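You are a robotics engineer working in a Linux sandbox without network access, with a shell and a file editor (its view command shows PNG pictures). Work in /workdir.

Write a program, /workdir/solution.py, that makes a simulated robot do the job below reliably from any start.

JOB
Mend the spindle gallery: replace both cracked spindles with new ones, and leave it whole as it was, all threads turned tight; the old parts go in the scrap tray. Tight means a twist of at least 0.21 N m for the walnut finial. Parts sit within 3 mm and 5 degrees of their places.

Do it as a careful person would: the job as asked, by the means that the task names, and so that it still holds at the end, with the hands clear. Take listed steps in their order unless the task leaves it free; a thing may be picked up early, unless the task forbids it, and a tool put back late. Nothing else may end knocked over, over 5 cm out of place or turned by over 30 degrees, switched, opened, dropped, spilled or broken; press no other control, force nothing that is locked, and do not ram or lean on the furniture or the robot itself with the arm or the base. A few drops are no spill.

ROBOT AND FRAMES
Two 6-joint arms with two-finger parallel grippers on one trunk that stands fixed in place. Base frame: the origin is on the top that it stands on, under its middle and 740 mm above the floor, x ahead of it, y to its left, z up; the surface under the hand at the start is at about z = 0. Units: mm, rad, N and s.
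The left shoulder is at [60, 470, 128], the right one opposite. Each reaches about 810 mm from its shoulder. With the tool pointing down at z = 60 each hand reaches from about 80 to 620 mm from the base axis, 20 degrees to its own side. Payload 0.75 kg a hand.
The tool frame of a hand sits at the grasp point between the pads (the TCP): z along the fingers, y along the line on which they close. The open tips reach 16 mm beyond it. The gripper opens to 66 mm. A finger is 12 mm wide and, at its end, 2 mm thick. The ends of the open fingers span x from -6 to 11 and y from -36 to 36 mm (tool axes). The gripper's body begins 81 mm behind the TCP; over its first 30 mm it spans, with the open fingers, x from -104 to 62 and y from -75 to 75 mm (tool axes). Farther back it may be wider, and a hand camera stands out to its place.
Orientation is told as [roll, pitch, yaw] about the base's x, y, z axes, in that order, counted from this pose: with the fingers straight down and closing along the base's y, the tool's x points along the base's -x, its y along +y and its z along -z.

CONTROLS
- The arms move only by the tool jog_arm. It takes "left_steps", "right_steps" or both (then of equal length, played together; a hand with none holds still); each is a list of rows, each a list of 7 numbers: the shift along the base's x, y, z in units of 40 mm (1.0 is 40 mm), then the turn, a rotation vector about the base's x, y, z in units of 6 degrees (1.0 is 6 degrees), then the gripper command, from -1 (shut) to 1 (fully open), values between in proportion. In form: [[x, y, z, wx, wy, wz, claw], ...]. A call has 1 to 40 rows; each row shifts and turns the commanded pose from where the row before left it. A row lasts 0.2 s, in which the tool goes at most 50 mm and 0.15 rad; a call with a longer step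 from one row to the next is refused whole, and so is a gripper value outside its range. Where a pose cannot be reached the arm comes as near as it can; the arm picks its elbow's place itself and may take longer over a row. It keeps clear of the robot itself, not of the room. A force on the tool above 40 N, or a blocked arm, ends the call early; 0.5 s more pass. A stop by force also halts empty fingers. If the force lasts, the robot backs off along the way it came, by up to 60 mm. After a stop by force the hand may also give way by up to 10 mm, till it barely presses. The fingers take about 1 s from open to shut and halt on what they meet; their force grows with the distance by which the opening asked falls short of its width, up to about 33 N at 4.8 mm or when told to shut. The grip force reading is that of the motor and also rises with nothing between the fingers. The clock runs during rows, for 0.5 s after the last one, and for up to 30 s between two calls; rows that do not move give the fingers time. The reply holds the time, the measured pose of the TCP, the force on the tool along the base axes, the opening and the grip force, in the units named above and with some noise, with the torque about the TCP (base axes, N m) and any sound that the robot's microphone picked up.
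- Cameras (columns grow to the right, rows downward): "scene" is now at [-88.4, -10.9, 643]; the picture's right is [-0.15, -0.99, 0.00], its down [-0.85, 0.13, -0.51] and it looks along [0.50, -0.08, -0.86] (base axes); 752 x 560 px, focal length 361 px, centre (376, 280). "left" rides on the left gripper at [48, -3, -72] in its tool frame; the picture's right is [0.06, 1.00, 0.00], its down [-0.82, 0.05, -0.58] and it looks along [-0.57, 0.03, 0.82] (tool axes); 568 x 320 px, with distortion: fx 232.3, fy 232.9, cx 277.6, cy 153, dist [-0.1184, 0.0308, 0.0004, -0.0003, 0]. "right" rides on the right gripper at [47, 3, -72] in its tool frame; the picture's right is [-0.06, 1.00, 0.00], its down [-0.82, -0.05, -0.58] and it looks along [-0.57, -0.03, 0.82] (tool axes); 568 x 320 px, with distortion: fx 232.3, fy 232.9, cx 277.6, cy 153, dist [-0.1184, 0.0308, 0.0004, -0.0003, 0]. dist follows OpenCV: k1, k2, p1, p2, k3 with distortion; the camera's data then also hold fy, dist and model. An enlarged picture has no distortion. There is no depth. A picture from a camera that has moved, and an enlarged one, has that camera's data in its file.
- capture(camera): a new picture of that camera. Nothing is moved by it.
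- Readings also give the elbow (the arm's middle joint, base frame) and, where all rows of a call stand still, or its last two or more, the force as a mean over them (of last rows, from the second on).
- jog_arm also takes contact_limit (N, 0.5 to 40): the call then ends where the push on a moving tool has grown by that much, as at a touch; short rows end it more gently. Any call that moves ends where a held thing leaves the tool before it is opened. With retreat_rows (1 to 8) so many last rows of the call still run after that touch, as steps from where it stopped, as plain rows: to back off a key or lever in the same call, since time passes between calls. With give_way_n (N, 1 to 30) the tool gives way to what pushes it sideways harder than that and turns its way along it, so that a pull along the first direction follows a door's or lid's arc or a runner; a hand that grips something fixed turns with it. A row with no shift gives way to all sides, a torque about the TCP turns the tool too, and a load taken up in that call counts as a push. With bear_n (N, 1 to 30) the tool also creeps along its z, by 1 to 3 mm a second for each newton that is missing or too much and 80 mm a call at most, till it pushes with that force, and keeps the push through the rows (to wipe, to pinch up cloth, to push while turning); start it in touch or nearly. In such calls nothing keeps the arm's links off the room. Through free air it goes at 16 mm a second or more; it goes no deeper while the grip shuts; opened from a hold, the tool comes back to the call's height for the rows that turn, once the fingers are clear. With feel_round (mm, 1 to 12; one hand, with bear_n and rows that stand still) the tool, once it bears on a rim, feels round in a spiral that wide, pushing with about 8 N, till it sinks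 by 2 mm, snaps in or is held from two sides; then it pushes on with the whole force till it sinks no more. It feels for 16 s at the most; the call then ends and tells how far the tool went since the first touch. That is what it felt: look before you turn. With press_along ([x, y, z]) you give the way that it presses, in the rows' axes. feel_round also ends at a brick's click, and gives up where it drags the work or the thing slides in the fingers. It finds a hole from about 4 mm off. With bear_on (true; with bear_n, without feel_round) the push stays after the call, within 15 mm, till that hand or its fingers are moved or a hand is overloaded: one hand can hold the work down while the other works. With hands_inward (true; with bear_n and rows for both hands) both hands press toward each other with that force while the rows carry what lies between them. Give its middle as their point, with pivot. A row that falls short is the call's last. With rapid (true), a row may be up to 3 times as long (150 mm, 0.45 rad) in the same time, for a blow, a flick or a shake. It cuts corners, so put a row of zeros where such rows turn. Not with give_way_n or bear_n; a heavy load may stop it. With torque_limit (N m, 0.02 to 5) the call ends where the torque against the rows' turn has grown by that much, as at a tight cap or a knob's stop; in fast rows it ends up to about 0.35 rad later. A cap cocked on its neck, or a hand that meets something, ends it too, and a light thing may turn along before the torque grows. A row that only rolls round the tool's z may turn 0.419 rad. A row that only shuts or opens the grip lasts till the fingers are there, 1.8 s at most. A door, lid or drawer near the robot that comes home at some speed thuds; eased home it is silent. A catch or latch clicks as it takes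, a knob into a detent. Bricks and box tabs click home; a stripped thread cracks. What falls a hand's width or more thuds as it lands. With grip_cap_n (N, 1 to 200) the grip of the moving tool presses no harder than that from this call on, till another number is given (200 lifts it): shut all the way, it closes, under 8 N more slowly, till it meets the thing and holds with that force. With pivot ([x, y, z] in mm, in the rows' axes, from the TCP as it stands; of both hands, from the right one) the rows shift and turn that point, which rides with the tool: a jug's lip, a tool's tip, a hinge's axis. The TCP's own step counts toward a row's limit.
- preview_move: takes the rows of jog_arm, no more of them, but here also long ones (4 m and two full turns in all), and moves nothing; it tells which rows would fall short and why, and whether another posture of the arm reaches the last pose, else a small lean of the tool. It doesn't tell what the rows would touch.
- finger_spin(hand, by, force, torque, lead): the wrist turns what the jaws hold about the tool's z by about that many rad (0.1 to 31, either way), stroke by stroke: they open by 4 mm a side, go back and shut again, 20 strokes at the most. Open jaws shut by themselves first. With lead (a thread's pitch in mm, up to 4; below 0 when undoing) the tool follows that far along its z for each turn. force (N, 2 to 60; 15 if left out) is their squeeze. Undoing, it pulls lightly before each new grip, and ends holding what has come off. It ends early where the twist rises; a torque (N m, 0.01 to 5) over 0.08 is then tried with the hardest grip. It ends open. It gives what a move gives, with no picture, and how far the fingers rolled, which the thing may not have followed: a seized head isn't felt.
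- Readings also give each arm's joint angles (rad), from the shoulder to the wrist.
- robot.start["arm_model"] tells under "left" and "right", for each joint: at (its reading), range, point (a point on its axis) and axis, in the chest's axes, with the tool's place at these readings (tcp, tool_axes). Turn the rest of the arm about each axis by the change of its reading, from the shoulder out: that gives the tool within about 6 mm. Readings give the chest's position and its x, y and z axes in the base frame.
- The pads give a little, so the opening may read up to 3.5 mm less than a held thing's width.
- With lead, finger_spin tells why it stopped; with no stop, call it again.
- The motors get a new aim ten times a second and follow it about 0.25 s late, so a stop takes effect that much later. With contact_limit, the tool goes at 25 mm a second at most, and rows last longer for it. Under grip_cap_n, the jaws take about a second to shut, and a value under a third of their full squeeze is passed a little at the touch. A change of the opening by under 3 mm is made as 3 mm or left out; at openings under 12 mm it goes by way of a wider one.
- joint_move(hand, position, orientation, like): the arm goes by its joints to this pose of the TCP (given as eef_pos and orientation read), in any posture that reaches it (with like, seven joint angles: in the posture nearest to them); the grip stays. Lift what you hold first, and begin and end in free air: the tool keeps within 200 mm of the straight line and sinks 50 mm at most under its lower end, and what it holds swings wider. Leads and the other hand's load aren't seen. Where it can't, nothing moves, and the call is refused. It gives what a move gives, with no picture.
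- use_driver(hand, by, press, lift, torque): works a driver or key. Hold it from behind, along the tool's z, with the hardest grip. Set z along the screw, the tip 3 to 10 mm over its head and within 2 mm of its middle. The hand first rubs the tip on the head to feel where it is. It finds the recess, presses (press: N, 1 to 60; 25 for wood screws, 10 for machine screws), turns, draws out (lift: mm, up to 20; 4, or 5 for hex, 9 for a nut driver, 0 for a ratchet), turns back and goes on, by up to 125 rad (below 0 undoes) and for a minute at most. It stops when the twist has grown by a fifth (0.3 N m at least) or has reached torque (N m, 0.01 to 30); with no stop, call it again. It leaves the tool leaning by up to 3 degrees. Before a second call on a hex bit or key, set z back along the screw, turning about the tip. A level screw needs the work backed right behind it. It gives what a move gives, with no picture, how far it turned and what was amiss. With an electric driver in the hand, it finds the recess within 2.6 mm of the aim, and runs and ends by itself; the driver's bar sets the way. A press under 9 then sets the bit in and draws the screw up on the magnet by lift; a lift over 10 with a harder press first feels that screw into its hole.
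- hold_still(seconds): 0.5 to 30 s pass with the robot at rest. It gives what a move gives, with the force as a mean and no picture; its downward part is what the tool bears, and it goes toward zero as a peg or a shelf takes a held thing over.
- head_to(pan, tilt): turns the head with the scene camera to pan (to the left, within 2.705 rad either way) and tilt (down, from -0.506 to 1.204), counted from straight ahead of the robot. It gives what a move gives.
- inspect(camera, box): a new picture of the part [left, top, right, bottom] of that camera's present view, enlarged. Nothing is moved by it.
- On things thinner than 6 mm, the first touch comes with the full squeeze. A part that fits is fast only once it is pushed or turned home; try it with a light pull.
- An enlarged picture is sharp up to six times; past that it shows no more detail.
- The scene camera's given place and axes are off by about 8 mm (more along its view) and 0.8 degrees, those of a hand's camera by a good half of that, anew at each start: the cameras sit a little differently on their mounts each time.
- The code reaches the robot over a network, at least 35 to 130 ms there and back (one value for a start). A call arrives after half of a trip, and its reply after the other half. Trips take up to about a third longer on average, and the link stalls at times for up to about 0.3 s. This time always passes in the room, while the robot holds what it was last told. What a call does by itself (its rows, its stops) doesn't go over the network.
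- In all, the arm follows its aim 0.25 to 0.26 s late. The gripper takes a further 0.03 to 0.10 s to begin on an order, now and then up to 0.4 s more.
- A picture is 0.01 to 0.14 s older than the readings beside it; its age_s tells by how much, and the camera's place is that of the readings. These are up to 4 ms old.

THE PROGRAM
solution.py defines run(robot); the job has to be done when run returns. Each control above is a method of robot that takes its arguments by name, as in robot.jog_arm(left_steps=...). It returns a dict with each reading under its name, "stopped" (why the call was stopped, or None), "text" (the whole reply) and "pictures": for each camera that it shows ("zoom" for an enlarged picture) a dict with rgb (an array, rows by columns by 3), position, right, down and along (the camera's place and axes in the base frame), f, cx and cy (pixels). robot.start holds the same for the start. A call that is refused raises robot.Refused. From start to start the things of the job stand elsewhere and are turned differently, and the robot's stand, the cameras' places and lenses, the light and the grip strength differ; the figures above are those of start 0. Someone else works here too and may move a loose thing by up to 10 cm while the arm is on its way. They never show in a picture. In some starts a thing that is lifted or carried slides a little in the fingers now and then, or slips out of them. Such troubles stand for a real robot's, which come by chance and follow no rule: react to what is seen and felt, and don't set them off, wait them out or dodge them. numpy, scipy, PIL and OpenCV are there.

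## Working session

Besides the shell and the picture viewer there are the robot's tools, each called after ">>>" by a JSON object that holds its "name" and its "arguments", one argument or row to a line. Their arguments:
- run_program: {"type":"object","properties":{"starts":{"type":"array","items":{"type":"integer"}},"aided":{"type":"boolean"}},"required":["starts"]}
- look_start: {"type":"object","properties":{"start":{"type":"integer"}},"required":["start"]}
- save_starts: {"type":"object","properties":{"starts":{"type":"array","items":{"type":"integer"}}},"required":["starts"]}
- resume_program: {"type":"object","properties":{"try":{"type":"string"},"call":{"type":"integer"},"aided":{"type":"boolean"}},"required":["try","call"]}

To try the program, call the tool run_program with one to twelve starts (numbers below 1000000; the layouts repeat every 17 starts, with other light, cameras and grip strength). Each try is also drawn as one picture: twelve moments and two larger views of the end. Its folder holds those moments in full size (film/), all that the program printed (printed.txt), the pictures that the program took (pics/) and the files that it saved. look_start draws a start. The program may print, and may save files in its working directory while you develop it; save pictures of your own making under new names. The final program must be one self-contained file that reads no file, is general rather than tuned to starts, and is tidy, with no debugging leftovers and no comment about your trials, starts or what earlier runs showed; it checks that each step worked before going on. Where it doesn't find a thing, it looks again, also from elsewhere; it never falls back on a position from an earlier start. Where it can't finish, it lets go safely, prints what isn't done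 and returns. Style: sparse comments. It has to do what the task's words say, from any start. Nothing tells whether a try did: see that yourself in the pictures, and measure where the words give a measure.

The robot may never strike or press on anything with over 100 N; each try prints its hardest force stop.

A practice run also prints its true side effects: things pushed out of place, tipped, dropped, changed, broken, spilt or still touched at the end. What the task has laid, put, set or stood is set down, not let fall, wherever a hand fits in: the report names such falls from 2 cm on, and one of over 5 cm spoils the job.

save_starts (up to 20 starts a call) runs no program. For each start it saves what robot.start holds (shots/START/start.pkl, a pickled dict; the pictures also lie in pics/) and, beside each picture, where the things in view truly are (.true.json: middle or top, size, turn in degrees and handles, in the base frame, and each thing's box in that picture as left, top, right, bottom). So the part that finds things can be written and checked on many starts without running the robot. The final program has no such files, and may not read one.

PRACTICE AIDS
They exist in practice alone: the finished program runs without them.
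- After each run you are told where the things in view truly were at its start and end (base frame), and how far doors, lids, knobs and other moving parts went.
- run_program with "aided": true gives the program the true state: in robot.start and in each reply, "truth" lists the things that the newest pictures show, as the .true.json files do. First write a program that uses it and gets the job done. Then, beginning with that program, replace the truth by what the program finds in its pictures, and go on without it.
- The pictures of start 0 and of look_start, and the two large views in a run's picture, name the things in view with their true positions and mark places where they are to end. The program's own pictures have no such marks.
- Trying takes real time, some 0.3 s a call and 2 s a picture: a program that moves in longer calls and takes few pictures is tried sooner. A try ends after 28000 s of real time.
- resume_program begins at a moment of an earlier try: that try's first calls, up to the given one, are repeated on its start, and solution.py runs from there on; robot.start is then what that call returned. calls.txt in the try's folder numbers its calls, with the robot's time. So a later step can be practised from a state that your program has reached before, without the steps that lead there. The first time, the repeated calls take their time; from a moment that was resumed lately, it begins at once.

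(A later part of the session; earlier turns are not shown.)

```bash
cd /workdir; cat src/b_vision.py src/c_arm.py
```

```text
# ---------------------------------------------------------------- pictures

class Node:
    """A frame that may ride on another one and may carry shapes."""

    def __init__(self, name, T=None, shapes=(), parent=None, colour="oak"):
        self.name, self.shapes, self.parent, self.colour = name, list(shapes), parent, colour
        self.T = np.eye(4) if T is None else T

    @property
    def world(self):
        return self.T if self.parent is None else self.parent.world @ self.T

    @property
    def at(self):
        return self.world[:3, 3].copy()

    def chain(self):
        return [self] + (self.parent.chain() if self.parent else [])

    def attach(self, parent, world=None):
        world = self.world if world is None else world
        self.parent, self.T = parent, world if parent is None else inv(parent.world) @ world

    def basis(self):
        """The small motion, in base axes, that each of the node's six parameters makes."""
        return np.eye(6) if self.parent is None else np.kron(np.eye(2), self.parent.world[:3, :3])

    def nudge(self, d):
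        self.T = pose(self.T[:3, 3] + d[:3], turn(d[3:]) @ self.T[:3, :3])

    def distance(self, P):
        local = apply(inv(self.world), P)
        return np.min([shape.distance(local) for shape in self.shapes], axis=0)


def spread(shift, tilt=0.0, yaw=0.0, height=None):
    """Covariance of a node's pose: mm and degrees."""
    s = np.array([shift, shift, shift if height is None else height, tilt * DEG, tilt * DEG, yaw * DEG])
    return np.diag(s ** 2)


def flat(shift, yaw=0.0):
    return spread(shift, 0, yaw, 0)


def hinged(cov, offset):
    """This covariance for a node whose origin lies that far from the point it turns about."""
    lever = np.eye(6)
    lever[:3, 3:] = np.cross(np.eye(3), offset).T
    return lever @ cov @ lever.T


def in_fingers(part, shift, tilt, twist=0.0):
    """Covariance of a held part that may shift, and turn about the grasp point."""
    return hinged(np.diag(np.r_[shift, 0.5, shift, np.array([0.3 + 0.2 * tilt, tilt, twist]) * DEG] ** 2), part.T[:3, 3])


class Belief:
    """The joint covariance of all nodes whose pose is uncertain."""

    def __init__(self):
        self.nodes, self.cov = [], np.zeros((0, 0))

    def block(self, node):
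        i = 6 * self.nodes.index(node)
        return slice(i, i + 6)

    def loosen(self, node, cov):
        if node not in self.nodes:
            self.nodes, self.cov = self.nodes + [node], np.pad(self.cov, (0, 6))
        self.cov[self.block(node), self.block(node)] += cov

    def fix(self, node):
        if node in self.nodes:
            self.cov = np.delete(np.delete(self.cov, self.block(node), 0), self.block(node), 1)
            self.nodes = [n for n in self.nodes if n is not node]

    def reset(self, node, cov):
        self.fix(node)
        self.loosen(node, cov)

    def save(self):
        return self.nodes, self.cov.copy(), [dict(vars(n)) for n in self.nodes]

    def restore(self, saved):
        self.nodes, self.cov = saved[0], saved[1].copy()
        for node, state in zip(self.nodes, saved[2]):
            vars(node).update(state)
            node.nudge(np.zeros(6))


def camera_pose(pic):
    axes = np.array([pic["right"], pic["down"], pic["along"]]).T
    return pose(pic["position"], Rotation.from_matrix(axes).as_matrix())


class View:
    """A picture, with the node of the camera that took it."""

    def __init__(self, pic, camera):
        self.camera, self.rgb = camera, np.asarray(pic["rgb"])
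        self.f = np.array([pic["f"], pic.get("fy", pic["f"])])
        self.c = np.array([pic["cx"], pic["cy"]]) - 0.5
        self.dist = np.array(pic.get("dist", np.zeros(5)), float)
        self.size = np.array(self.rgb.shape[1::-1])
        self.smooth = cv2.GaussianBlur(self.rgb.astype(np.float32), (0, 0), 0.7)
        r, g, b = cv2.split(self.smooth)
        self.grey = (r + g + b) / 3
        self.planes = np.dstack([self.grey, 1.2 * (r - b), 1.5 * (r - g)])
        self.blind = np.zeros(self.grey.shape, bool)
        self._relief = {}

    def pixel(self, Q):
        """Pixels of points given in the camera's axes."""
        xy = Q[..., :2] / np.maximum(Q[..., 2:], 1.0)
        if self.dist.any():
            k1, k2, p1, p2, k3 = self.dist
            x, y = xy[..., 0], xy[..., 1]
            r2 = np.minimum(x * x + y * y, 4.0)
            k = 1 + r2 * (k1 + r2 * (k2 + r2 * k3))
            xy = np.stack([x * k + 2 * p1 * x * y + p2 * (r2 + 2 * x * x),
                           y * k + p1 * (r2 + 2 * y * y) + 2 * p2 * x * y], -1)
        return xy * self.f + self.c

    def project(self, P):
        return self.pixel(apply(inv(self.camera.world), P))

    def on_plane(self, uv, z):
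        K = np.array([[self.f[0], 0, self.c[0]], [0, self.f[1], self.c[1]], [0, 0, 1]])
        xy = cv2.undistortPoints(np.array(uv, float).reshape(-1, 1, 2), K, self.dist)[:, 0]
        C = self.camera.world
        d = np.c_[xy, np.ones(len(xy))] @ C[:3, :3].T
        return C[:3, 3] + d * ((z - C[2, 3]) / d[:, 2:])

    def sees(self, uv, margin=2):
        ok = ((uv >= margin) & (uv <= self.size - 1 - margin)).all(-1)
        u, v = np.moveaxis(np.clip(uv, 0, self.size - 1).round().astype(int), -1, 0)
        return ok & ~self.blind[v, u]

    def cover(self, polygon, margin=3):
        """Mark a polygon of pixels as hidden by the robot."""
        mask = np.zeros(self.blind.shape, np.uint8)
        cv2.fillPoly(mask, [np.clip(polygon, -2e4, 2e4).round().astype(np.int32)], 1)
        self.blind |= cv2.dilate(mask, np.ones((2 * margin + 1,) * 2, np.uint8)) > 0

    def cover_hull(self, P):
        Q = apply(inv(self.camera.world), P)
        if (Q[:, 2] > 30).sum() > 2:
            self.cover(cv2.convexHull(self.pixel(Q[Q[:, 2] > 30]).astype(np.float32))[:, 0])

    def without(self, things):
        """The same view, blind to the edges of these things."""
        outline, mask = Outline(self, things, spacing=2.0), np.zeros(self.blind.shape, np.uint8)
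        for u, v in self.project(outline.placed(outline.P)).round().astype(int):
            cv2.circle(mask, (int(u), int(v)), 2, 1, -1)
        view = copy.copy(self)
        view.blind, view._relief = self.blind | (mask > 0), {}
        return view

    @staticmethod
    def read(img, uv):
        line = uv.reshape(-1, 2).astype(np.float32)
        maps = np.pad(line, ((0, -len(line) % 512 or 512), (0, 0))).reshape(-1, 512, 2)
        out = cv2.remap(img, maps, None, cv2.INTER_LINEAR, borderMode=cv2.BORDER_REPLICATE)
        return out.reshape(-1, *img.shape[2:])[:len(line)].reshape(uv.shape[:-1] + img.shape[2:])

    def tint(self, name):
        """How well each pixel has a colour, 0 to 1, judged against the grey bench top."""
        uv = self.project(grid(np.arange(80, 480, 10.0), np.arange(-380, 380, 10.0), [0.0]))
        top = self.read(self.smooth, uv[self.sees(uv)]) + 4
        top = top[(np.ptp(top, axis=1) < 0.3 * top.max(1, initial=0)) & (top.min(1, initial=255) > 50)]
        r, g, b = cv2.split(np.log((self.smooth + 4) / (np.median(top, 0) if len(top) > 20 else 130)).astype(np.float32))
        red = ramp(r - 2 * g + b, 0.3, 0.5)
        wood = ramp(np.maximum(r - b, 1.8 * (g - b)), 0.18, 0.35) * (1 - red) * ramp(r, -1.6, -1.2)
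        glare, plain = ramp(self.smooth[..., :2].min(2), 243, 251), (1 - wood) * (1 - red)
        return {"red": red, "oak": np.maximum(wood, 0.6 * glare), "walnut": wood * ramp(r - 2 * g + b, -0.06, 0.03),
                "weathered": (ramp(r - b, 0.06, 0.14) - ramp(r - b, 0.42, 0.56)) * (1 - red),
                "pale": ramp(g, -0.3, 0.15) * plain, "grey": ramp(g, -0.9, -0.6) * plain}[name]

    def changed(self, earlier):
        """Which pixels differ from those of an earlier view from the same place, whatever the exposure."""
        d = cv2.GaussianBlur(np.log((self.smooth + 10) / (earlier.smooth + 10)), (0, 0), 1.0)
        d = np.abs(d - np.median(d[self.grey > 50], 0)).max(2)
        return cv2.dilate(((d > 0.1) | earlier.blind).astype(np.float32), np.ones((3, 3)))

    def relief(self, blur):
        """Edge strength, 0 to 1, for eight edge directions, spread over blur pixels."""
        if blur not in self._relief:
            scale = 1 / (cv2.GaussianBlur(self.grey, (0, 0), 2) + 25)[..., None]
            gx, gy = (cv2.Sobel(self.planes, cv2.CV_32F, *o, scale=0.125) * scale for o in ((1, 0), (0, 1)))
            xx, xy, yy = (gx * gx).sum(2), (gx * gy).sum(2), (gy * gy).sum(2)
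            size, angle = np.sqrt(xx + yy), 0.5 * np.arctan2(2 * xy, xx - yy)
            size = size ** 2 / (size ** 2 + 0.08 ** 2) * ~self.blind
            disc = cv2.getStructuringElement(cv2.MORPH_ELLIPSE, (2 * int(blur / 2) + 1,) * 2)
            self._relief[blur] = np.array([
                cv2.GaussianBlur(cv2.dilate((size * np.cos(angle - k * np.pi / 8) ** 12).astype(np.float32), disc),
                                 (0, 0), 0.6 * blur) for k in range(8)])
        return self._relief[blur]


def hidden(P, eye, things):
    out = np.zeros(len(P), bool)
    for thing in things:
        back = inv(thing.world)
        local, e = apply(back, P), apply(back, eye)
        for shape in thing.shapes:
            out |= shape.hides(local, e)
    return out


class Outline:
    """The visible edge points of some things in one view."""

    def __init__(self, view, things, blockers=(), spacing=5.0):
        self.view, self.things = view, things
        eye = view.camera.at
        parts = [(np.zeros((0, 3)),) * 3 + (np.zeros(0, int),)]
        for k, thing in enumerate(things):
            e = apply(inv(thing.world), eye)
            for shape in thing.shapes:
                step = np.clip(spacing * np.linalg.norm(e - shape.c) / view.f[0], 1.0, 12)
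                parts += [(P, D, N, np.full(len(P), k)) for P, D, N in shape.edges(e, step)]
        self.P, self.D, self.N, self.owner = (np.concatenate(a) for a in zip(*parts))
        W = self.placed(self.P)
        self.keep(view.sees(view.project(W)) & (apply(inv(view.camera.world), W)[:, 2] > 20))
        self.keep(~hidden(self.placed(self.P), eye, list(things) + [b for b in blockers if b not in things]))
        uv = view.project(self.placed(self.P))
        along = view.project(self.placed(self.P + 0.1 * self.D)) - uv
        self.normal = unit(along)[:, ::-1] * [1, -1]
        out = ((view.project(self.placed(self.P + 0.1 * self.N)) - uv) * self.normal).sum(1)
        self.normal[out < 0] *= -1

    def keep(self, mask):
        self.P, self.D, self.N, self.owner = self.P[mask], self.D[mask], self.N[mask], self.owner[mask]

    def placed(self, P):
        W = np.zeros_like(P)
        for k, thing in enumerate(self.things):
            W[self.owner == k] = apply(thing.world, P[self.owner == k])
        return W

    def jacobian(self, free):
        """Change of each point's pixel place with the six small motions of each free node."""
        W = self.placed(self.P)
        uv = self.view.project(W)
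        G = np.stack([(self.view.project(W + 0.01 * e) - uv) / 0.01 for e in np.eye(3)], -1)
        J = np.zeros((len(W), 2, 6 * len(free)))
        for i, node in enumerate(free):
            sign = np.array([node in t.chain() for t in self.things], float)[self.owner]
            sign = sign - (node in self.view.camera.chain())
            if sign.any():
                motion = np.concatenate([G, np.cross((W - node.at)[:, None], G)], 2)
                J[..., 6 * i:6 * i + 6] = motion @ node.basis() * sign[:, None, None]
        return uv, J

    def search(self, uv, reach):
        """Offset along the normal to the likeliest edge, and how clear that edge is."""
        if not len(uv):
            return np.zeros(0), np.zeros(0)
        s = np.arange(-np.ceil(2 * reach + 3), np.ceil(2 * reach + 3) + 0.1, 0.5)
        line = uv[:, None] + s[:, None] * self.normal[:, None]
        side = self.normal[:, None, ::-1] * [1, -1]
        prof = sum(View.read(self.view.planes, line + k * side) for k in (-1.5, 0, 1.5)) / 3
        level = cv2.blur(np.ascontiguousarray(prof[..., 0]), (13, 1))[:, 1:-1] + 25
        raw = np.linalg.norm(prof[:, 2:] - prof[:, :-2], axis=2)
        g = raw / level * self.view.sees(line[:, 1:-1], 1)
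        peak = (raw[:, 1:-1] > raw[:, :-2]) & (raw[:, 1:-1] >= raw[:, 2:])
        clear = g[:, 1:-1] ** 2 / (g[:, 1:-1] ** 2 + 0.06 ** 2) * peak
        k = (clear * np.exp(-0.5 * (s[2:-2] / (reach + 0.5)) ** 2)).argmax(1)
        n = np.arange(len(uv))
        a, b, c = raw[n, k], raw[n, k + 1], raw[n, k + 2]
        return s[k + 2] + 0.25 * np.clip((a - c) / np.minimum(a - 2 * b + c, -1e-6), -1, 1), clear[n, k]


class Fit:
    """Updates the belief so that the things' edges lie on the pictures' edges."""

    def __init__(self, belief, views, things, blockers=(), coarse=True):
        self.views, self.things, self.blockers, self.free = views, things, blockers, belief.nodes
        scale = np.sqrt(np.diag(belief.cov)) + 1e-9
        w, v = np.linalg.eigh(belief.cov / np.outer(scale, scale))
        self.root = scale[:, None] * (v * np.sqrt(np.maximum(w, 0)))[:, w > 1e-9]
        self.z = np.zeros(self.root.shape[1])
        if coarse:
            self.seek()
        belief.cov = self.root @ np.linalg.inv(self.refine()) @ self.root.T
        self.surprise = float(np.linalg.norm(self.z))

    def outlines(self, spacing):
        return [Outline(v, self.things, self.blockers, spacing) for v in self.views]

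    def step(self, dz):
        self.z = self.z + dz
        for node, d in zip(self.free, (self.root @ dz).reshape(-1, 6)):
            node.nudge(d)

    def seek(self):
        """Random search over those few directions of the belief that move the edges most."""
        rng = np.random.default_rng(0)
        axes = None
        for _ in range(7):
            lines = [(o,) + o.jacobian(self.free) for o in self.outlines(9.0) if len(o.P)]
            if not lines:
                return
            if axes is None:
                A = np.concatenate([J.reshape(-1, J.shape[2]) for _, _, J in lines]) @ self.root
                w, v = np.linalg.eigh(A.T @ A / len(A))
                axes = v[:, w >= min(0.1, w[-1])]
                cov = 1.2 * np.eye(axes.shape[1])
            Z = rng.multivariate_normal(np.zeros(len(cov)), cov, 700, method="eigh")
            score, count, widest = 0.0, 0, 0.0
            for o, uv, J in lines:
                moves = np.einsum("pij,sj->spi", J @ (self.root @ axes), Z, optimize=True)
                width = np.sqrt(np.quantile(((moves * o.normal).sum(2) ** 2).mean(0), 0.65))
                widest = max(widest, width)
                maps = o.view.relief(2 ** int(np.clip(np.log2(0.4 * width + 1e-6) + 0.5, 0, 4)))
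                k = np.round(np.arctan2(o.normal[:, 1], o.normal[:, 0]) * 8 / np.pi).astype(int) % 8
                q = uv + moves
                u, v = np.moveaxis(np.clip(q, 0, o.view.size - 1).round().astype(int), -1, 0)
                score, count = score + np.where(o.view.sees(q), maps[k, v, u], 0.15).sum(1), count + len(uv)
< truncated lines 324-387 >
...und], default=0)
    for score, c, yaw, slope in sorted(found, key=lambda f: -f[0]):
        if score > 0.7 * top and all(np.linalg.norm(c - T[:3, 3]) > 20 or abs(wrap(yaw - yaw_of(T))) > 0.3 for T in best):
            best.append(pose(c, turn(UP * yaw) @ turn([0, -np.arctan(slope), 0])))
    return best[:count]


# ---------------------------------------------------------------- maps of the bench top

CELL, CORNER = 4.0, np.array([-100.0, -600.0])


def height_map(things):
    heights = np.zeros((300, 200), np.float32)
    bodies = [apply(t.world, shape.points()) for t in things for shape in t.shapes if not isinstance(shape, Mark)]
    for P in sorted(bodies, key=lambda P: P[:, 2].max()):
        cells = ((P[:, :2] - CORNER) / CELL).round().astype(np.int32)
        cv2.fillConvexPoly(heights, cv2.convexHull(cells), P[:, 2].max())
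    return heights


def room_map(things, level):
    """The distance to the nearest thing that stands higher than this level."""
    return CELL * cv2.distanceTransform((height_map(things) < level).astype(np.uint8), cv2.DIST_L2, 5)


def on_map(values, P):
    return View.read(values, (P[..., :2] - CORNER) / CELL)


def resting(heights, centres, yaw, length):
    """Where, and at what slope, a rod comes to rest over each of these centres."""
    along, slopes = np.linspace(-0.47, 0.47, 19) * length, np.array(sorted(np.arange(-6, 7) / 10, key=abs))
    ground = on_map(heights, centres[:, None] + np.outer(along, heading(yaw)))
    z = np.array([(ground - slope * along).max(1) for slope in slopes])
    return centres + np.outer(z.min(0), UP), slopes[z.argmin(0)]


# ---------------------------------------------------------------- arms

JOINTS = [0, 1, 3, 4, 5, 6]
OPEN_WIDTH, WRIST_REACH, INWARD_LIMIT, BACKWARD_LIMIT = 66.0, 594.0, 1.342, 0.4
STIFFNESS = np.array([100, 95, 250, 45, 45, 10.0])


class Hand(Node):
    """The true tool frame. Its parameters are the errors of the joint readings."""

    def __init__(self, arm):
        super().__init__(arm.side + " hand")
        self.arm, self.error = arm, np.zeros(6)

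    def basis(self):
        return self.arm.forward(self.arm.q + self.error, True)[1]

    def nudge(self, d):
        self.error = self.error + d
        self.T = self.arm.forward(self.arm.q + self.error)


class Arm:
    """One arm. Its poses are true ones: the readings, plus joint errors that the cameras measure.

    Each joint trails its command by a sag, plus or minus a friction band according to the way it moves.
    """

    def __init__(self, robot, side, belief):
        self.robot, self.side, self.belief = robot, side, belief
        start = robot.start
        model, chest = start["arm_model"][side], np.array(start["chest position"], float)
        self.q0, self.limits = np.array(model["at"])[JOINTS], np.array(model["range"])[JOINTS]
        self.limits[0, 1] = min(self.limits[0, 1], INWARD_LIMIT)
        self.points, self.axes = np.array(model["point"])[JOINTS] + chest, unit(np.array(model["axis"])[JOINTS])
        self.tool0 = pose(model["tcp"] + chest, Rotation.from_matrix(np.array(model["tool_axes"]).T).as_matrix())
        self.shoulder, self.spin = self.points[1], np.sign(self.axes[5] @ self.tool0[:3, 2])
        self.bias, self.friction = np.zeros(6), np.ones(6)
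        self.doubt = np.tile(np.diag([0.005, 0.2]) ** 2, (6, 1, 1))
        self.claw, self.load = 1.0, 0.0
        self.hand, self.q = Hand(self), self.q0
        belief.loosen(self.hand, np.diag(np.array([1.0, 1.2, 1.5, 2.0, 2.0, 2.0]) * DEG) ** 2)
        self.take(start)
        self.command, self.adrift = self.aim(self.q), True
        self.lens = inv(self.read) @ camera_pose(start["pictures"][side])
        self.camera = Node(side + " camera", self.lens.copy(), parent=self.hand)
        belief.loosen(self.camera, spread(5, 0.45, 0.45))

    @property
    def error(self):
        return self.hand.error

    @property
    def twist(self):
        """The wrist's angle about the tool's z."""
        return self.spin * self.q[5]

    def forward(self, q, jacobian=False, links=6):
        T, axes, points = np.eye(4), [], []
        for a, p, d in zip(self.axes[:links], self.points, q - self.q0):
            axes.append(T[:3, :3] @ a)
            points.append(apply(T, p))
            R = turn(a * d)
            T = T @ pose(p - R @ p, R)
        T = T @ self.tool0 if links == 6 else T
        if jacobian:
            return T, np.vstack([np.cross(axes, T[:3, 3] - points).T, np.transpose(axes)])
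        return T

    def seed(self, T):
        """Joint angles near this pose, with the elbow up and the wrist unflipped."""
        d = T[:3, 3] - 200 * T[:3, 2] - self.shoulder
        azimuth = np.arctan2(d[1], d[0])
        x, y, z = T[:3, 2] @ turn(UP * azimuth)
        q = np.array([azimuth * self.axes[0, 2], 0.3, 1.2, 0, np.arctan2(-z, x), 0])
        F = self.forward(q, True)
        q[5] = F[1][3:, 5] @ rotvec(T[:3, :3] @ F[0][:3, :3].T)
        return q

    def inverse(self, T, q=None):
        q = self.seed(T) if q is None else q
        for _ in range(40):
            F, J = self.forward(q, True)
            e = np.r_[T[:3, 3] - F[:3, 3], 200 * rotvec(T[:3, :3] @ F[:3, :3].T)]
            if np.abs(e).max() < 0.005:
                break
            J[3:] *= 200
            d = np.linalg.solve(J.T @ J + 4 * np.eye(6), J.T @ e)
            q = q + d * min(1, 0.4 / np.abs(d).max())
        return q

    def solve(self, T, spare=0.0):
        """The joint readings for this pose, or None unless it is within reach with so many mm to spare."""
        if np.linalg.norm(T[:3, 3] - 200 * T[:3, 2] - self.shoulder) > WRIST_REACH - spare / 2:
            return None
        q = self.inverse(T)
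        if np.linalg.norm(self.forward(q)[:3, 3] - T[:3, 3]) > 1:
            return None
        q = q - self.error
        q[5] = wrap(q[5])
        return q if self.margin(q) > 0.015 + spare / 400 else None

    def margin(self, q):
        """How far the nearest joint is from a limit or from an awkward posture."""
        return min((q - self.limits[:, 0]).min(), (self.limits[:, 1] - q).min(), q[1] + 0.95, q[2] - 0.15, q[4] - 0.15)

    def azimuth(self, p):
        return np.arctan2(p[1] - self.shoulder[1], p[0] - self.shoulder[0])

    def parts(self, q=None, width=None):
        """Point clouds of the hand's parts, the forearm and the upper arm."""
        q = (self.q if q is None else q) + self.error
        T = self.forward(q)
        elbow = self.forward(q, links=2)
        ends = [apply(T, [0, 0, -200]), apply(elbow, self.points[2]), self.shoulder + 0.0]
        ends[2] = 0.4 * ends[1] + 0.6 * ends[2]
        ball = 45 * np.vstack([np.eye(3), -np.eye(3)])
        links = [(np.linspace(a, b, 7)[:, None] + ball).reshape(-1, 3) for a, b in zip(ends, ends[1:])]
        return [apply(T, P) for P in hand_parts(round(self.width if width is None else width))] + links

    def take(self, reply):
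        s = self.side
        R = Rotation.from_euler("xyz", reply[s + "_orientation"]).as_matrix() @ np.diag([-1.0, 1, -1])
        self.read = pose(reply[s + "_eef_pos"], R)
        q = self.inverse(self.read, np.array(reply[s + "_joint angles"])[JOINTS])
        moved = np.abs(q - self.q)
        self.belief.loosen(self.hand, np.diag(0.003 ** 2 * (moved + moved[1:3].sum()) + 0.0005 ** 2))
        self.q, self.width = q, reply[s + "_width"]
        self.force = np.array(reply.get(s + "_mean force", reply[s + "_force"]))
        self.torque = np.array(reply[s + "_torque"])
        self.hand.T = self.forward(self.q + self.error)

    def lag(self, q):
        """Each joint's sag under gravity and its friction band, in rad, and the Jacobian."""
        T, J = self.forward(q, True)
        hand = np.cross(J[3:].T, 200 * T[:3, 2])[:, 2] / 100
        wrist = J[2] / 100 - hand
        camera = np.cross(J[3:].T, T[:3, 0])[:, 2]
        sag = [0, 5.4, 1.5, 0, 0, 0] * wrist + [0, 1.8, 0.3, 3, 1.8, 0] * hand + [0, 2.5, -2, -2, -2, 0] * camera
        band = np.array([1.7, 5.8 + 3.0 * abs(wrist[1] + 0.35 * hand[1]), 4.3, 1.8, 4.5, 1.2])
        return sag * 1e-3, band * 1e-3, J

    def aim(self, q, way=0.0, push=(0, 0, 0)):
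        """The command under which the joints, moving that way, read q while the hand pushes with that force."""
        sag, band, J = self.lag(q)
        return self.forward(q + sag + way * band * self.friction + self.bias + J[:3].T @ (push + UP * self.load) / 1000 / STIFFNESS)

    def anchor(self):
        """Make the command exactly known again, in free air."""
        if self.adrift:
            self.command = self.aim(self.q)
            angles = Rotation.from_matrix(self.command[:3, :3] @ np.diag([-1.0, 1, -1])).as_euler("xyz")
            try:
                self.take(self.robot.joint_move(hand=self.side, position=self.command[:3, 3].tolist(),
                                                orientation=angles.tolist(), like=np.insert(self.q, 2, 0).tolist()))
                self.adrift = False
            except self.robot.Refused:
                pass

    def rows_to(self, T):
        d, w = T[:3, 3] - self.command[:3, 3], rotvec(T[:3, :3] @ self.command[:3, :3].T)
        n = int(max(1, np.ceil(np.linalg.norm(d) / 48), np.ceil(np.linalg.norm(w) / 0.145)))
        self.command = T
        return [[*(d / n / 40), *(w / n / (6 * DEG)), self.claw]] * n

    def still(self, count):
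        return [[0] * 6 + [self.claw]] * count

    def jog(self, rows, **options):
        """Gives the reason for a stop, or None."""
        for i in range(0, len(rows), 40):
            reply = self.robot.jog_arm(**{self.side + "_steps": rows[i:i + 40]}, **options)
            self.take(reply)
            stopped = reply["stopped"] or ("out of reach" if "out of reach" in reply["text"] else None)
            if stopped:
                self.command, self.adrift = self.aim(self.q), True
            if self.load and self.claw == -1 and self.width < 3:
                raise Trouble(f"the {self.side} hand has lost its load")
            if stopped:
                break
        return stopped

    def play(self, path, push=(0, 0, 0), learn=True, **options):
        """Run through these joint readings, leading each joint by its friction; then let the friction go slack."""
        rows, last, way, before = [], self.q, np.zeros(6), self.q
        for q in path:
            going = (np.sign(q - last) == way) | (np.abs(q - last) > 0.0012)
            way, last = np.where(going, np.sign(q - last), way), np.where(going, q, last)
            rows += self.rows_to(self.aim(last, way, push))
        rows += self.still(3)
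        rows += self.rows_to(self.aim(last, 0.0, push))
        stopped = self.jog(rows + self.still(1), **options)
        self.doubt += np.diag([0.0007, 0.01]) ** 2 + np.diag([0.003, 0.02]) ** 2 * np.abs(self.q - before).sum()
        if learn and not stopped:
            self.learn(last, way)
        return stopped

    def learn(self, q, way):
        """Correct each joint's offset and friction by how far it ended from q, moving that way."""
        band = self.lag(q)[1]
        for j in np.flatnonzero(way):
            h = np.array([1.0, way[j] * band[j]])
            gain = self.doubt[j] @ h / (h @ self.doubt[j] @ h + 0.002 ** 2)
            bias, friction = np.array([self.bias[j], self.friction[j]]) + gain * (q[j] - self.q[j])
            self.bias[j], self.friction[j] = np.clip(bias, -0.03, 0.03), np.clip(friction, 0.4, 2.0)
            self.doubt[j] -= np.outer(gain, h @ self.doubt[j])

    def line(self, A, B, q, step, last_step):
        """Joint readings along a straight line, slowing down at its end."""
        d = B[:3, 3] - A[:3, 3]
        w = rotvec(B[:3, :3] @ A[:3, :3].T)
        length = max(np.linalg.norm(d), 300 * np.linalg.norm(w), 1e-6)
        left, size = [0.0], min(step, last_step)
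        while left[-1] + 1.3 * size < length:
            left.append(left[-1] + size)
            size = min(step, size * 1.7)
        path = []
        for s in 1 - np.array(left[::-1]) / length:
            q = self.inverse(pose(A[:3, 3] + s * d, turn(s * w) @ A[:3, :3]), q + self.error) - self.error
            path.append(q)
        return path

    def move(self, *goals, step=12.0, **options):
        path, A = [self.q], self.hand.T
        for B in goals:
            path += self.line(A, B, path[-1], step, 2.0 if B is goals[-1] else step / 2)
            A = B
        return self.play(path[1:], **options)

    def swing(self, *goals, **options):
        """Through these joint readings on straight lines in joint space."""
        path = [self.q]
        for q in goals:
            a = path[-1]
            n = max(1, int(np.ceil((np.abs(q - a) / [0.07, 0.07, 0.1, 0.11, 0.11, 0.12]).max())))
            s = np.arange(1, n + 1) / n if q is not goals[-1] else np.r_[np.arange(1, n) / n, 1 - 0.45 / n, 1 - 0.15 / n, 1]
            path += [a + k * (q - a) for k in s]
        return self.play(path[1:], **options)

    def home(self, T, tolerance=0.7, step=6.0):
        """Go to T, and correct by the readings till the hand is that near."""
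        for _ in range(6):
            miss = self.hand.at - T[:3, 3]
            if np.hypot(*miss[:2]) < tolerance and abs(miss[2]) < 1.5 * tolerance + 0.3 and \
                    np.linalg.norm(rotvec(self.hand.T[:3, :3] @ T[:3, :3].T)) < 0.008 * tolerance + 0.002:
                break
            stopped = self.move(T, step=step)
            if stopped:
                raise Trouble(f"the {self.side} hand was stopped: {stopped}")

    def touch_down(self, depth):
        """Sink in short steps till something bears the hand. Tells whether that was within this depth."""
        start = self.hand.T
        while start[2, 3] - self.hand.at[2] < depth:
            z = self.hand.at[2]
            if self.move(shifted(start, UP * (z - start[2, 3] - 4)), step=1.5, learn=False) or z - self.hand.at[2] < 0.9:
                return True
        return False

    def press(self, force):
        """Bear down with this force where the hand stands, through the joints' own softness."""
        goal, start = self.aim(self.q, 0.0, -UP * force), self.command
        d, w = goal[:3, 3] - start[:3, 3], rotvec(goal[:3, :3] @ start[:3, :3].T)
        rows = [self.rows_to(pose(start[:3, 3] + k * d, turn(k * w) @ start[:3, :3]))[0] for k in np.arange(1, 6) / 5]
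        return self.jog(rows + self.still(1))

    def roll(self, angle, step=0.14, **options):
        """Turn about the tool's z."""
        n = int(np.ceil(abs(angle) / step))
        z = self.command[:3, 2]
        self.command = self.command @ pose(yaw=angle)
        return self.jog([[0, 0, 0, *(z * angle / n / (6 * DEG)), self.claw]] * n + self.still(2), **options)

    def grip(self, width, **options):
        """Ask for this opening; 0 shuts."""
        self.claw = float(np.clip(2 * width / OPEN_WIDTH - 1, -1, 1))
        self.jog(self.still(2), **options)
        return self.width
```

```bash
cd /workdir; cat src/d_find.py src/d2_seek.py
```

```text
# ---------------------------------------------------------------- the bench

class Bench:
    """What stands where, kept up to date by the cameras; and the arms' ways between those things."""

    def __init__(self, robot):
        self.robot, self.belief = robot, Belief()
        self.arms = self.left, self.right = [Arm(robot, side, self.belief) for side in ("left", "right")]
        self.head = Node("head")
        self.eye = Node("scene camera", parent=self.head)
        self.belief.loosen(self.eye, spread(9, 0.9, 0.9))
        self.stand = Node("stand", shapes=STAND)
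        self.base = Node("gallery", shapes=BASE)
        self.rail = Node("handrail", pose(UP * RAIL_SEAT), RAIL, self.base)
        self.finial = Node("finial", pose(UP * RAIL_TOP), FINIAL, self.base, "walnut")
        self.spindles = {x: Node("spindle", pose((x, 0, BASE_TOP - TENON)), SPINDLE, self.base) for x in SLOTS}
        self.holder, self.tray = Node("holder", shapes=HOLDER), Node("scrap tray", shapes=TRAY, colour="red")
        self.leaflet = Node("leaflet", shapes=LEAFLET, colour="pale")
        self.parts = [self.rail, self.finial, *self.spindles.values()]
        self.placed, self.strays = [self.stand], []

    def group(self, thing):
        """The thing with all that rides on it."""
        return [thing] + [p for p in self.parts if thing in p.chain()[1:]]

    def things(self):
        known = self.placed + [arm.hand for arm in self.arms]
        return self.placed + [p for p in self.parts if p.chain()[-1] in known and p not in self.placed]

    def forget(self, thing):
        self.placed, self.strays = ([t for t in things if t is not thing] for things in (self.placed, self.strays))

    def other(self, arm):
        return self.left if arm is self.right else self.right

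    def held(self, arm):
        return [p for p in self.parts if p.parent is arm.hand]

    # ------------------------------------------------------------ seeing

    def view(self, arm=None, around=None, pic=None):
        """A picture from this hand's camera, or else the scene camera; enlarged around some points."""
        name, camera = (arm.side, arm.camera) if arm else ("scene", self.eye)
        if around is not None:
            whole = arm.whole if arm else self.whole
            uv = whole.project(around)
            low, high = np.clip(uv.min(0), 0, whole.size), np.clip(uv.max(0), 0, whole.size)
            half = whole.size / 2 * np.clip(((high - low) / whole.size).max(), 1 / 6, 1)
            centre = np.clip((low + high) / 2, half, whole.size - half)
            box = [int(v) for v in np.r_[centre - half, centre + half].round()]
            pic = self.robot.inspect(camera=name, box=box)["pictures"]["zoom"]
            nominal = arm.read @ arm.lens if arm else self.head.T
            camera = Node("zoom", inv(nominal) @ camera_pose(pic), parent=camera)
        elif pic is None:
            pic = self.robot.capture(camera=name)["pictures"][name]
        view = View(pic, camera)
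        if around is None and not arm:
            self.head.T, self.whole = camera_pose(pic), view
        for other in self.arms:
            if other is not arm:
                for P in other.parts():
                    view.cover_hull(P)
        for side in (1, -1) if arm else ():
            near, far = (view.project(apply(arm.hand.T, finger_corners(arm.width, side, n))) for n in (38, 60))
            out = unit(view.project(apply(arm.hand.T, [0, 60 * side, -10])) - view.project(apply(arm.hand.T, [0, 0, -10])))
            down = unit(far[4] - near[3])
            view.cover(np.vstack([near[0] + 3000 * out + 600 * down, near[:4], far[4], far[4] + 3000 * down]))
        return view

    def fit(self, views, things, least=0.6, coarse=True):
        """Fit the things to the views; undo it, and give None, unless that share of their edges is found."""
        saved = self.belief.save()
        fit = Fit(self.belief, views, things, [t for t in self.things() if t is not self.stand], coarse)
        count, share = fit.support()
        if count >= 20 and share >= least:
            return fit
        self.belief.restore(saved)
        return None

    def find_fingers(self, arm, pic):
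        """Measure where the hand's camera sits, from the fingertips in its picture."""
        arm.whole = View(pic, arm.camera)
        tips = Node("fingers", None, [Wire(finger_corners(arm.width, side)) for side in (1, -1)], arm.hand)
        return self.fit([arm.whole], [tips], 0.8)

    def best_fit(self, thing, views, poses, cov, least=0.6):
        """Try a loose thing in each of these poses, and keep the one that the views bear out best, if any."""
        start, old = self.belief.save(), thing.T
        best, best_score = None, 0.0
        for T in poses:
            for _ in range(2):  # again from the place found, so that a poor guess does not bend the camera's pose
                thing.T = T
                self.belief.reset(thing, hinged(cov, -T[:3, :3] @ middle(thing)) if thing in self.parts else cov)
                fit = self.fit(views, self.group(thing), least)
                if not fit:
                    break
                found, uv, T = self.belief.save(), views[0].project(thing.at), thing.T
                self.belief.restore(start)
                T = pose(views[0].on_plane(uv, T[2, 3])[0], T[:3, :3])
            if fit:
                count, share = fit.support()
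                whole = sum(len(Outline(view, self.group(thing)).P) for view in views)
                print("     guess", thing.name, thing.at, "%d %.2f %d" % (count, share, whole))  #D
                if count > 0.4 * whole and 2 * count - count / share > best_score:
                    best, best_score = found, 2 * count - count / share
                if count > 0.85 * whole and thing not in self.parts:
                    break
        self.belief.restore(start)
        thing.T = old
        if best:
            self.belief.restore(best)
        return best is not None

    # ------------------------------------------------------------ moving

    def clearance(self, arm, q, width=None, ignore=(), other_arm=None):
        """Least distance of the arm, and of what it holds, from the bench and the things."""
        held = [top for part in self.held(arm) for top in self.group(part)]
        T = arm.forward(q + arm.error) @ inv(arm.hand.T)
        *parts, upper = [apply(T @ p.world, surface(p)) for p in held if p not in ignore] + arm.parts(q, width)
        P = np.vstack(parts + [upper])
        gap = P[:, 2].min() + (10 if ignore else 0)
        if other_arm is not None:
            gap = min(gap, cdist(P, other_arm).min() - 10)
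        for thing in self.things():
            if thing not in held and thing not in ignore:
                near = P[:-len(upper)] if thing is self.stand else P[np.linalg.norm(P - thing.at, axis=1) < radius(thing) + min(gap, 60)]
                gap = min(gap, thing.distance(near).min(initial=np.inf))
        return min(gap, 60.0)

    def choose(self, arm, options, tool, width, ignore, rise=25.0, enough=10.0):
        """The first option whose tool pose is within reach and has room; else the one with the most room."""
        best, most = None, 1.0
        for option in options:
            T = tool(*option)
            q = arm.solve(T, 12)
            if q is not None and abs(q[5]) < 2.8 and arm.solve(shifted(T, UP * rise), 12) is not None:
                room = self.clearance(arm, q, width, ignore)
                if room >= enough:
                    return option
                if room > most:
                    best, most = option, room
        if best is None:
            raise OutOfReach(f"the {arm.side} hand has no room or no reach there")
        return best

    def above(self, arm, T, height):
        """T raised by this height, leaning as much as the reach needs."""
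        out = heading(arm.azimuth(T[:3, 3]))
        foot = ([(T @ part.T)[:3, 3] for part in self.held(arm)] + [T[:3, 3]])[0]
        for lean in np.arange(0, 40, 3) * DEG:
            for axis in (np.cross(out, UP), out, -out):
                high = shifted(about(foot, axis * lean) @ T, UP * height)
                if arm.solve(high, 8) is not None:
                    return high
        raise OutOfReach(f"the {arm.side} hand cannot get above {T[:3, 3].round()}")

    def lift(self, arm, height):
        steps = [shifted(arm.hand.T, UP * min(height, 28))]
        if height > 28:
            try:
                steps.append(self.above(arm, arm.hand.T, height))
            except OutOfReach:
                steps.append(shifted(arm.hand.T, UP * height))
        arm.move(*steps, step=3.0 if height < 50 else 6.0, learn=False)

    def route_gap(self, arm, route):
        """By how much a route through these joint readings keeps the wanted distance, or fails to."""
        path = np.vstack([np.linspace(a, b, int((np.abs(b - a) / [0.03, 0.03, 0.04, 0.08, 0.08, 0.12]).max()) + 2)
                          for a, b in zip(route, route[1:])])
        far = [np.abs(path - q) @ [400, 400, 300, 100, 150, 50] for q in (route[0], route[-1])]
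        other = np.vstack(self.other(arm).parts())
        ends = [self.clearance(arm, q, other_arm=other) for q in (route[0], route[-1])]
        wanted = np.minimum(30, np.minimum(*(e - 2 + 0.15 * d for e, d in zip(ends, far))))
        worst = np.inf
        for i in np.random.default_rng(0).permutation(len(path)):
            worst = min(worst, self.clearance(arm, path[i], other_arm=other) - wanted[i])
            if worst < -15:
                break
        return worst

    def travel(self, arm, T):
        """Take the hand to a pose in free air, over whatever is in the way."""
        goal = arm.solve(T)
        if goal is None:
            raise OutOfReach(f"the {arm.side} hand cannot reach {T[:3, 3].round()}")
        rng = np.random.default_rng(0)
        best, best_gap = None, -np.inf
        for n in range(60):
            route = [arm.q, goal]
            if n:
                rise = 0.12 * n if n < 4 else rng.uniform(0.05, 0.6)
                vias = [q + [0, -rise, 0.45 * rise, 0, 0, 0] + (n >= 4) * rng.normal(0, 0.12, 6) for q in route]
                for via, end in zip(vias, route):
                    backward = max(0.0, min(-BACKWARD_LIMIT, end[1]) - via[1])
                    via[[1, 2, 5]] = via[1] + backward, via[2] - backward, end[5]
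                if min(arm.margin(q) for q in vias) < min(0, arm.margin(arm.q)):
                    continue
                route = [arm.q, *vias, goal]
            gap = self.route_gap(arm, route)
            if gap > best_gap:
                best, best_gap = route, gap
            if gap >= 0:
                break
        if best_gap < -15:
            raise OutOfReach(f"the {arm.side} hand has no free way to {T[:3, 3].round()}")
        stopped = arm.swing(*best[1:])
        if stopped:
            raise (OutOfReach if "reach" in stopped else Trouble)(f"the {arm.side} arm was stopped on its way: {stopped}")
        arm.anchor()

    def park(self, *arms):
        for arm in arms:
            side = np.sign(arm.shoulder[1])
            T = tool_pose([320, 430 * side, 320], -0.2 * side)
            if np.linalg.norm(arm.hand.at - T[:3, 3]) > 30:
                self.travel(arm, T)


# ---------------------------------------------------------------- finding

LYING = pose(R=turn([0, np.pi / 2, 0]))
QUARTERS = np.array([(200, 250, 0), (200, -250, 0), (420, 150, 0), (420, -150, 0)], float)


class Finder(Bench):
    """Measuring things where they should be, and searching for them where they are not."""

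    def __init__(self, robot):
        super().__init__(robot)
        self.first = self.plain = self.news = None
        self.bare = 0

    def overview(self):
        """A picture of the whole bench, with what has changed since the first one and what has been seen bare."""
        self.plain = self.view()
        self.first = self.first or self.plain
        self.news = self.plain.changed(self.first)
        self.bare = np.maximum(self.bare, 255 * self.plain.tint("grey")).astype(np.uint8)

    def look(self, arm, thing, zoom=None, more=()):
        """Measure a thing, and what the hand holds, with the hand's camera."""
        root, held = thing.chain()[-1], self.held(arm)
        things = [t for t in self.group(root) if t.shapes and t not in held] + held
        views = [self.view(arm)] + ([] if zoom is None else [self.view(arm, zoom)]) + list(more)
        for wide in (False, True):
            saved = self.belief.save()
            if root in self.placed:
                self.belief.loosen(root, flat(7, 3) if wide else flat(0.3, 0.1))
            if wide:
                self.belief.loosen(arm.hand, np.eye(6) * 0.006 ** 2)
                for part in things:
                    if isinstance(part.parent, Hand):
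                        self.belief.loosen(part, in_fingers(part, 4, 5, 0.5))
            fit = self.fit(views, things, 0.5)
            fit and print("   agree", *["%s %d/%.2f" % (t.name[:4], *fit.support(t)) for t in [thing] + held])  #D
            if fit and fit.agrees(*self.group(thing)) and all(fit.agrees(t) for t in held):
                return fit
            self.belief.restore(saved)
        return None

    def find(self, arm, thing, zoom=None, more=()):
        if not self.look(arm, thing, zoom, more):
            raise Trouble(f"the {thing.name} is not where it was")

    def check_hold(self, arm, part, shift, tilt):
        """Measure how a part sits in the fingers, from the hand and from the side."""
        self.belief.loosen(part, in_fingers(part, shift, tilt, 0.5))
        self.find(arm, part, more=[self.view(around=self.surroundings(part))])

    def surroundings(self, part):
        return (apply(part.world, surface(part))[:, None] + grid((-25, 25), (-25, 25), [0.0])).reshape(-1, 3)

    def hover(self, P, height, swing=0.0, arms=None):
        """Bring a hand's camera to where it sees most of these points from that high. Gives the arm."""
        target = P.mean(0)
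        things = [t for t in self.things() if t.distance(target[None])[0] > 0 and t is not self.stand]

        def tool(arm, yaw, lean):
            T = tool_pose([0, 0, 0], yaw, lean)
            C = T @ arm.lens
            return shifted(T, target - C[:3, 3] + C[:3, 2] * height / C[2, 2])

        def unseen(option):
            C = tool(*option) @ option[0].lens
            uv = option[0].whole.pixel(apply(inv(C), P))
            return round(4 * (hidden(P, C[:3, 3], things) | ~option[0].whole.sees(uv, 25)).mean())

        def elbow_in_front(option):
            q = option[0].solve(tool(*option))
            return q is not None and q[1] > -BACKWARD_LIMIT

        for arm in arms or sorted(self.arms, key=lambda a: np.linalg.norm(a.shoulder - target) + 100 * len(self.held(a))):
            options = [(arm, yaw, lean * DEG) for yaw in turns(arm.azimuth(target) + swing, 30) for lean in (-15, 0, 15)]
            with contextlib.suppress(OutOfReach):
                option = self.choose(arm, filter(elbow_in_front, sorted(options, key=unseen)), tool, OPEN_WIDTH, (), 0, 30)
                self.park(self.other(arm))
                self.travel(arm, tool(*option))
                if not self.held(arm):
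                    arm.grip(OPEN_WIDTH)
                return arm
        return None

    def views_of(self, P):
        """Pictures of some points: from the scene camera, then from a hand on ever new sides."""
        self.park(*self.arms)
        yield self.view(around=P)
        for swing in (0.0, 1.5, -1.5):
            if arm := self.hover(P, 320, swing):
                yield self.view(arm)

    def may_be_new(self, P):
        """Whether the scene camera sees a change at these points since the work began, or cannot tell."""
        uv = self.plain.project(P)
        return (self.plain.read(self.news, uv) > 0.5) | ~self.plain.sees(uv) | hidden(P, self.eye.at, self.things()[1:])

    def guesses(self, thing, view, centres):
        """Poses in which a view may show a thing that stands on the bench, or a part that has fallen."""
        yaws = yaw_of(thing.T) + np.arange(-90, 90, 180 if thing is self.finial else 4) * DEG
        tint = view.tint(thing.colour)
        if thing is self.leaflet:
            centres, yaws = grid(np.arange(380, 760, 8.0), np.arange(-250, 250, 8.0), [0.0]), np.arange(-135, -45, 3) * DEG
        if thing not in self.parts:
            top = (300, 32, RAIL_TOP) if self.rail.parent is thing else (300, 44, BASE_TOP)
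            patch = {self.base: rectangle(*top), self.holder: rectangle(184, 96, HOLDER_TOP),
                     self.tray: rectangle(130, 190, 30), self.leaflet: LEAFLET_FACE}[thing]
            return sweep(view, patch, tint, [(yaw, centres, centres[:, 2]) for yaw in yaws])
        rests = {"handrail": [((300, 32, 18), pose()), ((300, 18, 32), rolled(self.rail, np.pi / 2))],
                 "spindle": [((96, 15, 9.5), LYING)], "finial": [((28, 28, 16.5), pose())]}[thing.name]
        heights, places = height_map([t for t in self.things() if t is not thing]), []
        centres = centres[view.sees(view.project(centres), -100)]
        for yaw in yaws:
            c, slope = resting(heights, centres, yaw, rests[0][0][0] * (thing is not self.finial))
            keep = c[:, 2] < 150
            keep[keep] = self.may_be_new(c[keep] + 12 * UP)
            places.append((yaw, c[keep], slope[keep]))
        poses = [T @ on_bench(thing, rest) for size, rest in rests for T in sweep(view, rectangle(*size), tint, places, 8)]
        return [way for T in poses[:4] for way in self.ways_up(thing, T)] if thing is self.finial else poses

    def ways_up(self, part, T):
        """The poses of a part that look much like this one."""
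        if part is self.finial:
            ways = [pose()] + [pose(yaw=a) @ LYING for a in turns(0, 45)]
            return [shifted(way, apply(T, middle(part))) @ pose(-middle(part)) for way in ways]
        return [T @ rolled(part, k * np.pi / 2) for k in range(4 if part is self.rail else 1)]

    def slack(self, thing):
        """How far a thing may be from a guess at its pose. A fallen part may lie on another one, or lean on it."""
        if thing not in self.parts:
            return flat(12, 4)
        return spread(8, 0, 15, 8) if thing is self.finial else spread(8, 6, 4, 8)

    def unexplained(self, view, thing):
        return view.without([t for t in self.things() if thing not in t.chain() and t is not self.stand])

    def examine(self, part):
        """Look at a stray part from close by, and settle which way up it lies. Tells whether it is there."""
        arm = self.hover(apply(part.world, surface(part)), 270 if part is self.rail else 190)
        views = [self.unexplained(self.view(a, self.surroundings(part)), part) for a in [arm] * bool(arm) + [None]]
        found = self.best_fit(part, views, self.ways_up(part, part.T), self.slack(part) / 3)
        say("   examined", part.name, found, apply(part.T, middle(part)), part.T[:3, 2], part.T[:3, 0]); truth(self.robot, part.name)  #D
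        return found

    def still_there(self, thing, view):
        saved = self.belief.save()
        self.belief.loosen(thing, flat(4, 2))
        if self.fit([view], self.group(thing), 0.7 if thing is self.tray else 0.8):
            return True
        self.belief.restore(saved)
        return False

    def locate(self, thing):
        """Find a loose thing: where it was, else near there, else anywhere on the bench. Tells whether it did."""
        last, known, small = thing.T, thing in self.placed, thing in self.parts
        centres = grid(np.arange(20, 640, 5.0), np.arange(-470, 470, 5.0), [0.0])
        centres = centres[np.min([np.linalg.norm(centres - arm.shoulder, axis=1) for arm in self.arms], axis=0) < 680]
        views = [] if small else [self.plain]
        if thing is not self.leaflet:
            square = grid((-170, 170), (-170, 170), [0.0])
            places = [thing.at * [1, 1, 0]] * (known or small) + list(QUARTERS)
            views = itertools.chain(views, *(self.views_of(p + square) for p in places))
        for view in views:
            thing.T = last
            if known and self.still_there(thing, view):
                return True
            if thing is self.tray:
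                self.parts = [p for p in self.parts if p.parent is not thing]
            view = self.unexplained(view, thing)
            fallen = [shifted(last, -UP * h) for h in np.arange(0, last[2, 3] + 8, 15.0)] * (known or small)
            if self.best_fit(thing, [view], fallen + self.guesses(thing, view, centres), self.slack(thing)):
                self.forget(thing)
                self.placed = self.placed + [thing]
                say("   located", thing.name, last[:3, 3], thing.at, "%.0f %.0f" % (yaw_of(last) / DEG, yaw_of(thing.T) / DEG)) if known or small else None  #D
                if not small or self.examine(thing):
                    self.strays = self.strays + [thing] * small
                    return True
                self.forget(thing)
                known = False
                centres = centres[np.linalg.norm((centres - apply(thing.T, middle(thing)))[:, :2], axis=1) > 25]
        thing.T = last
        return False
```

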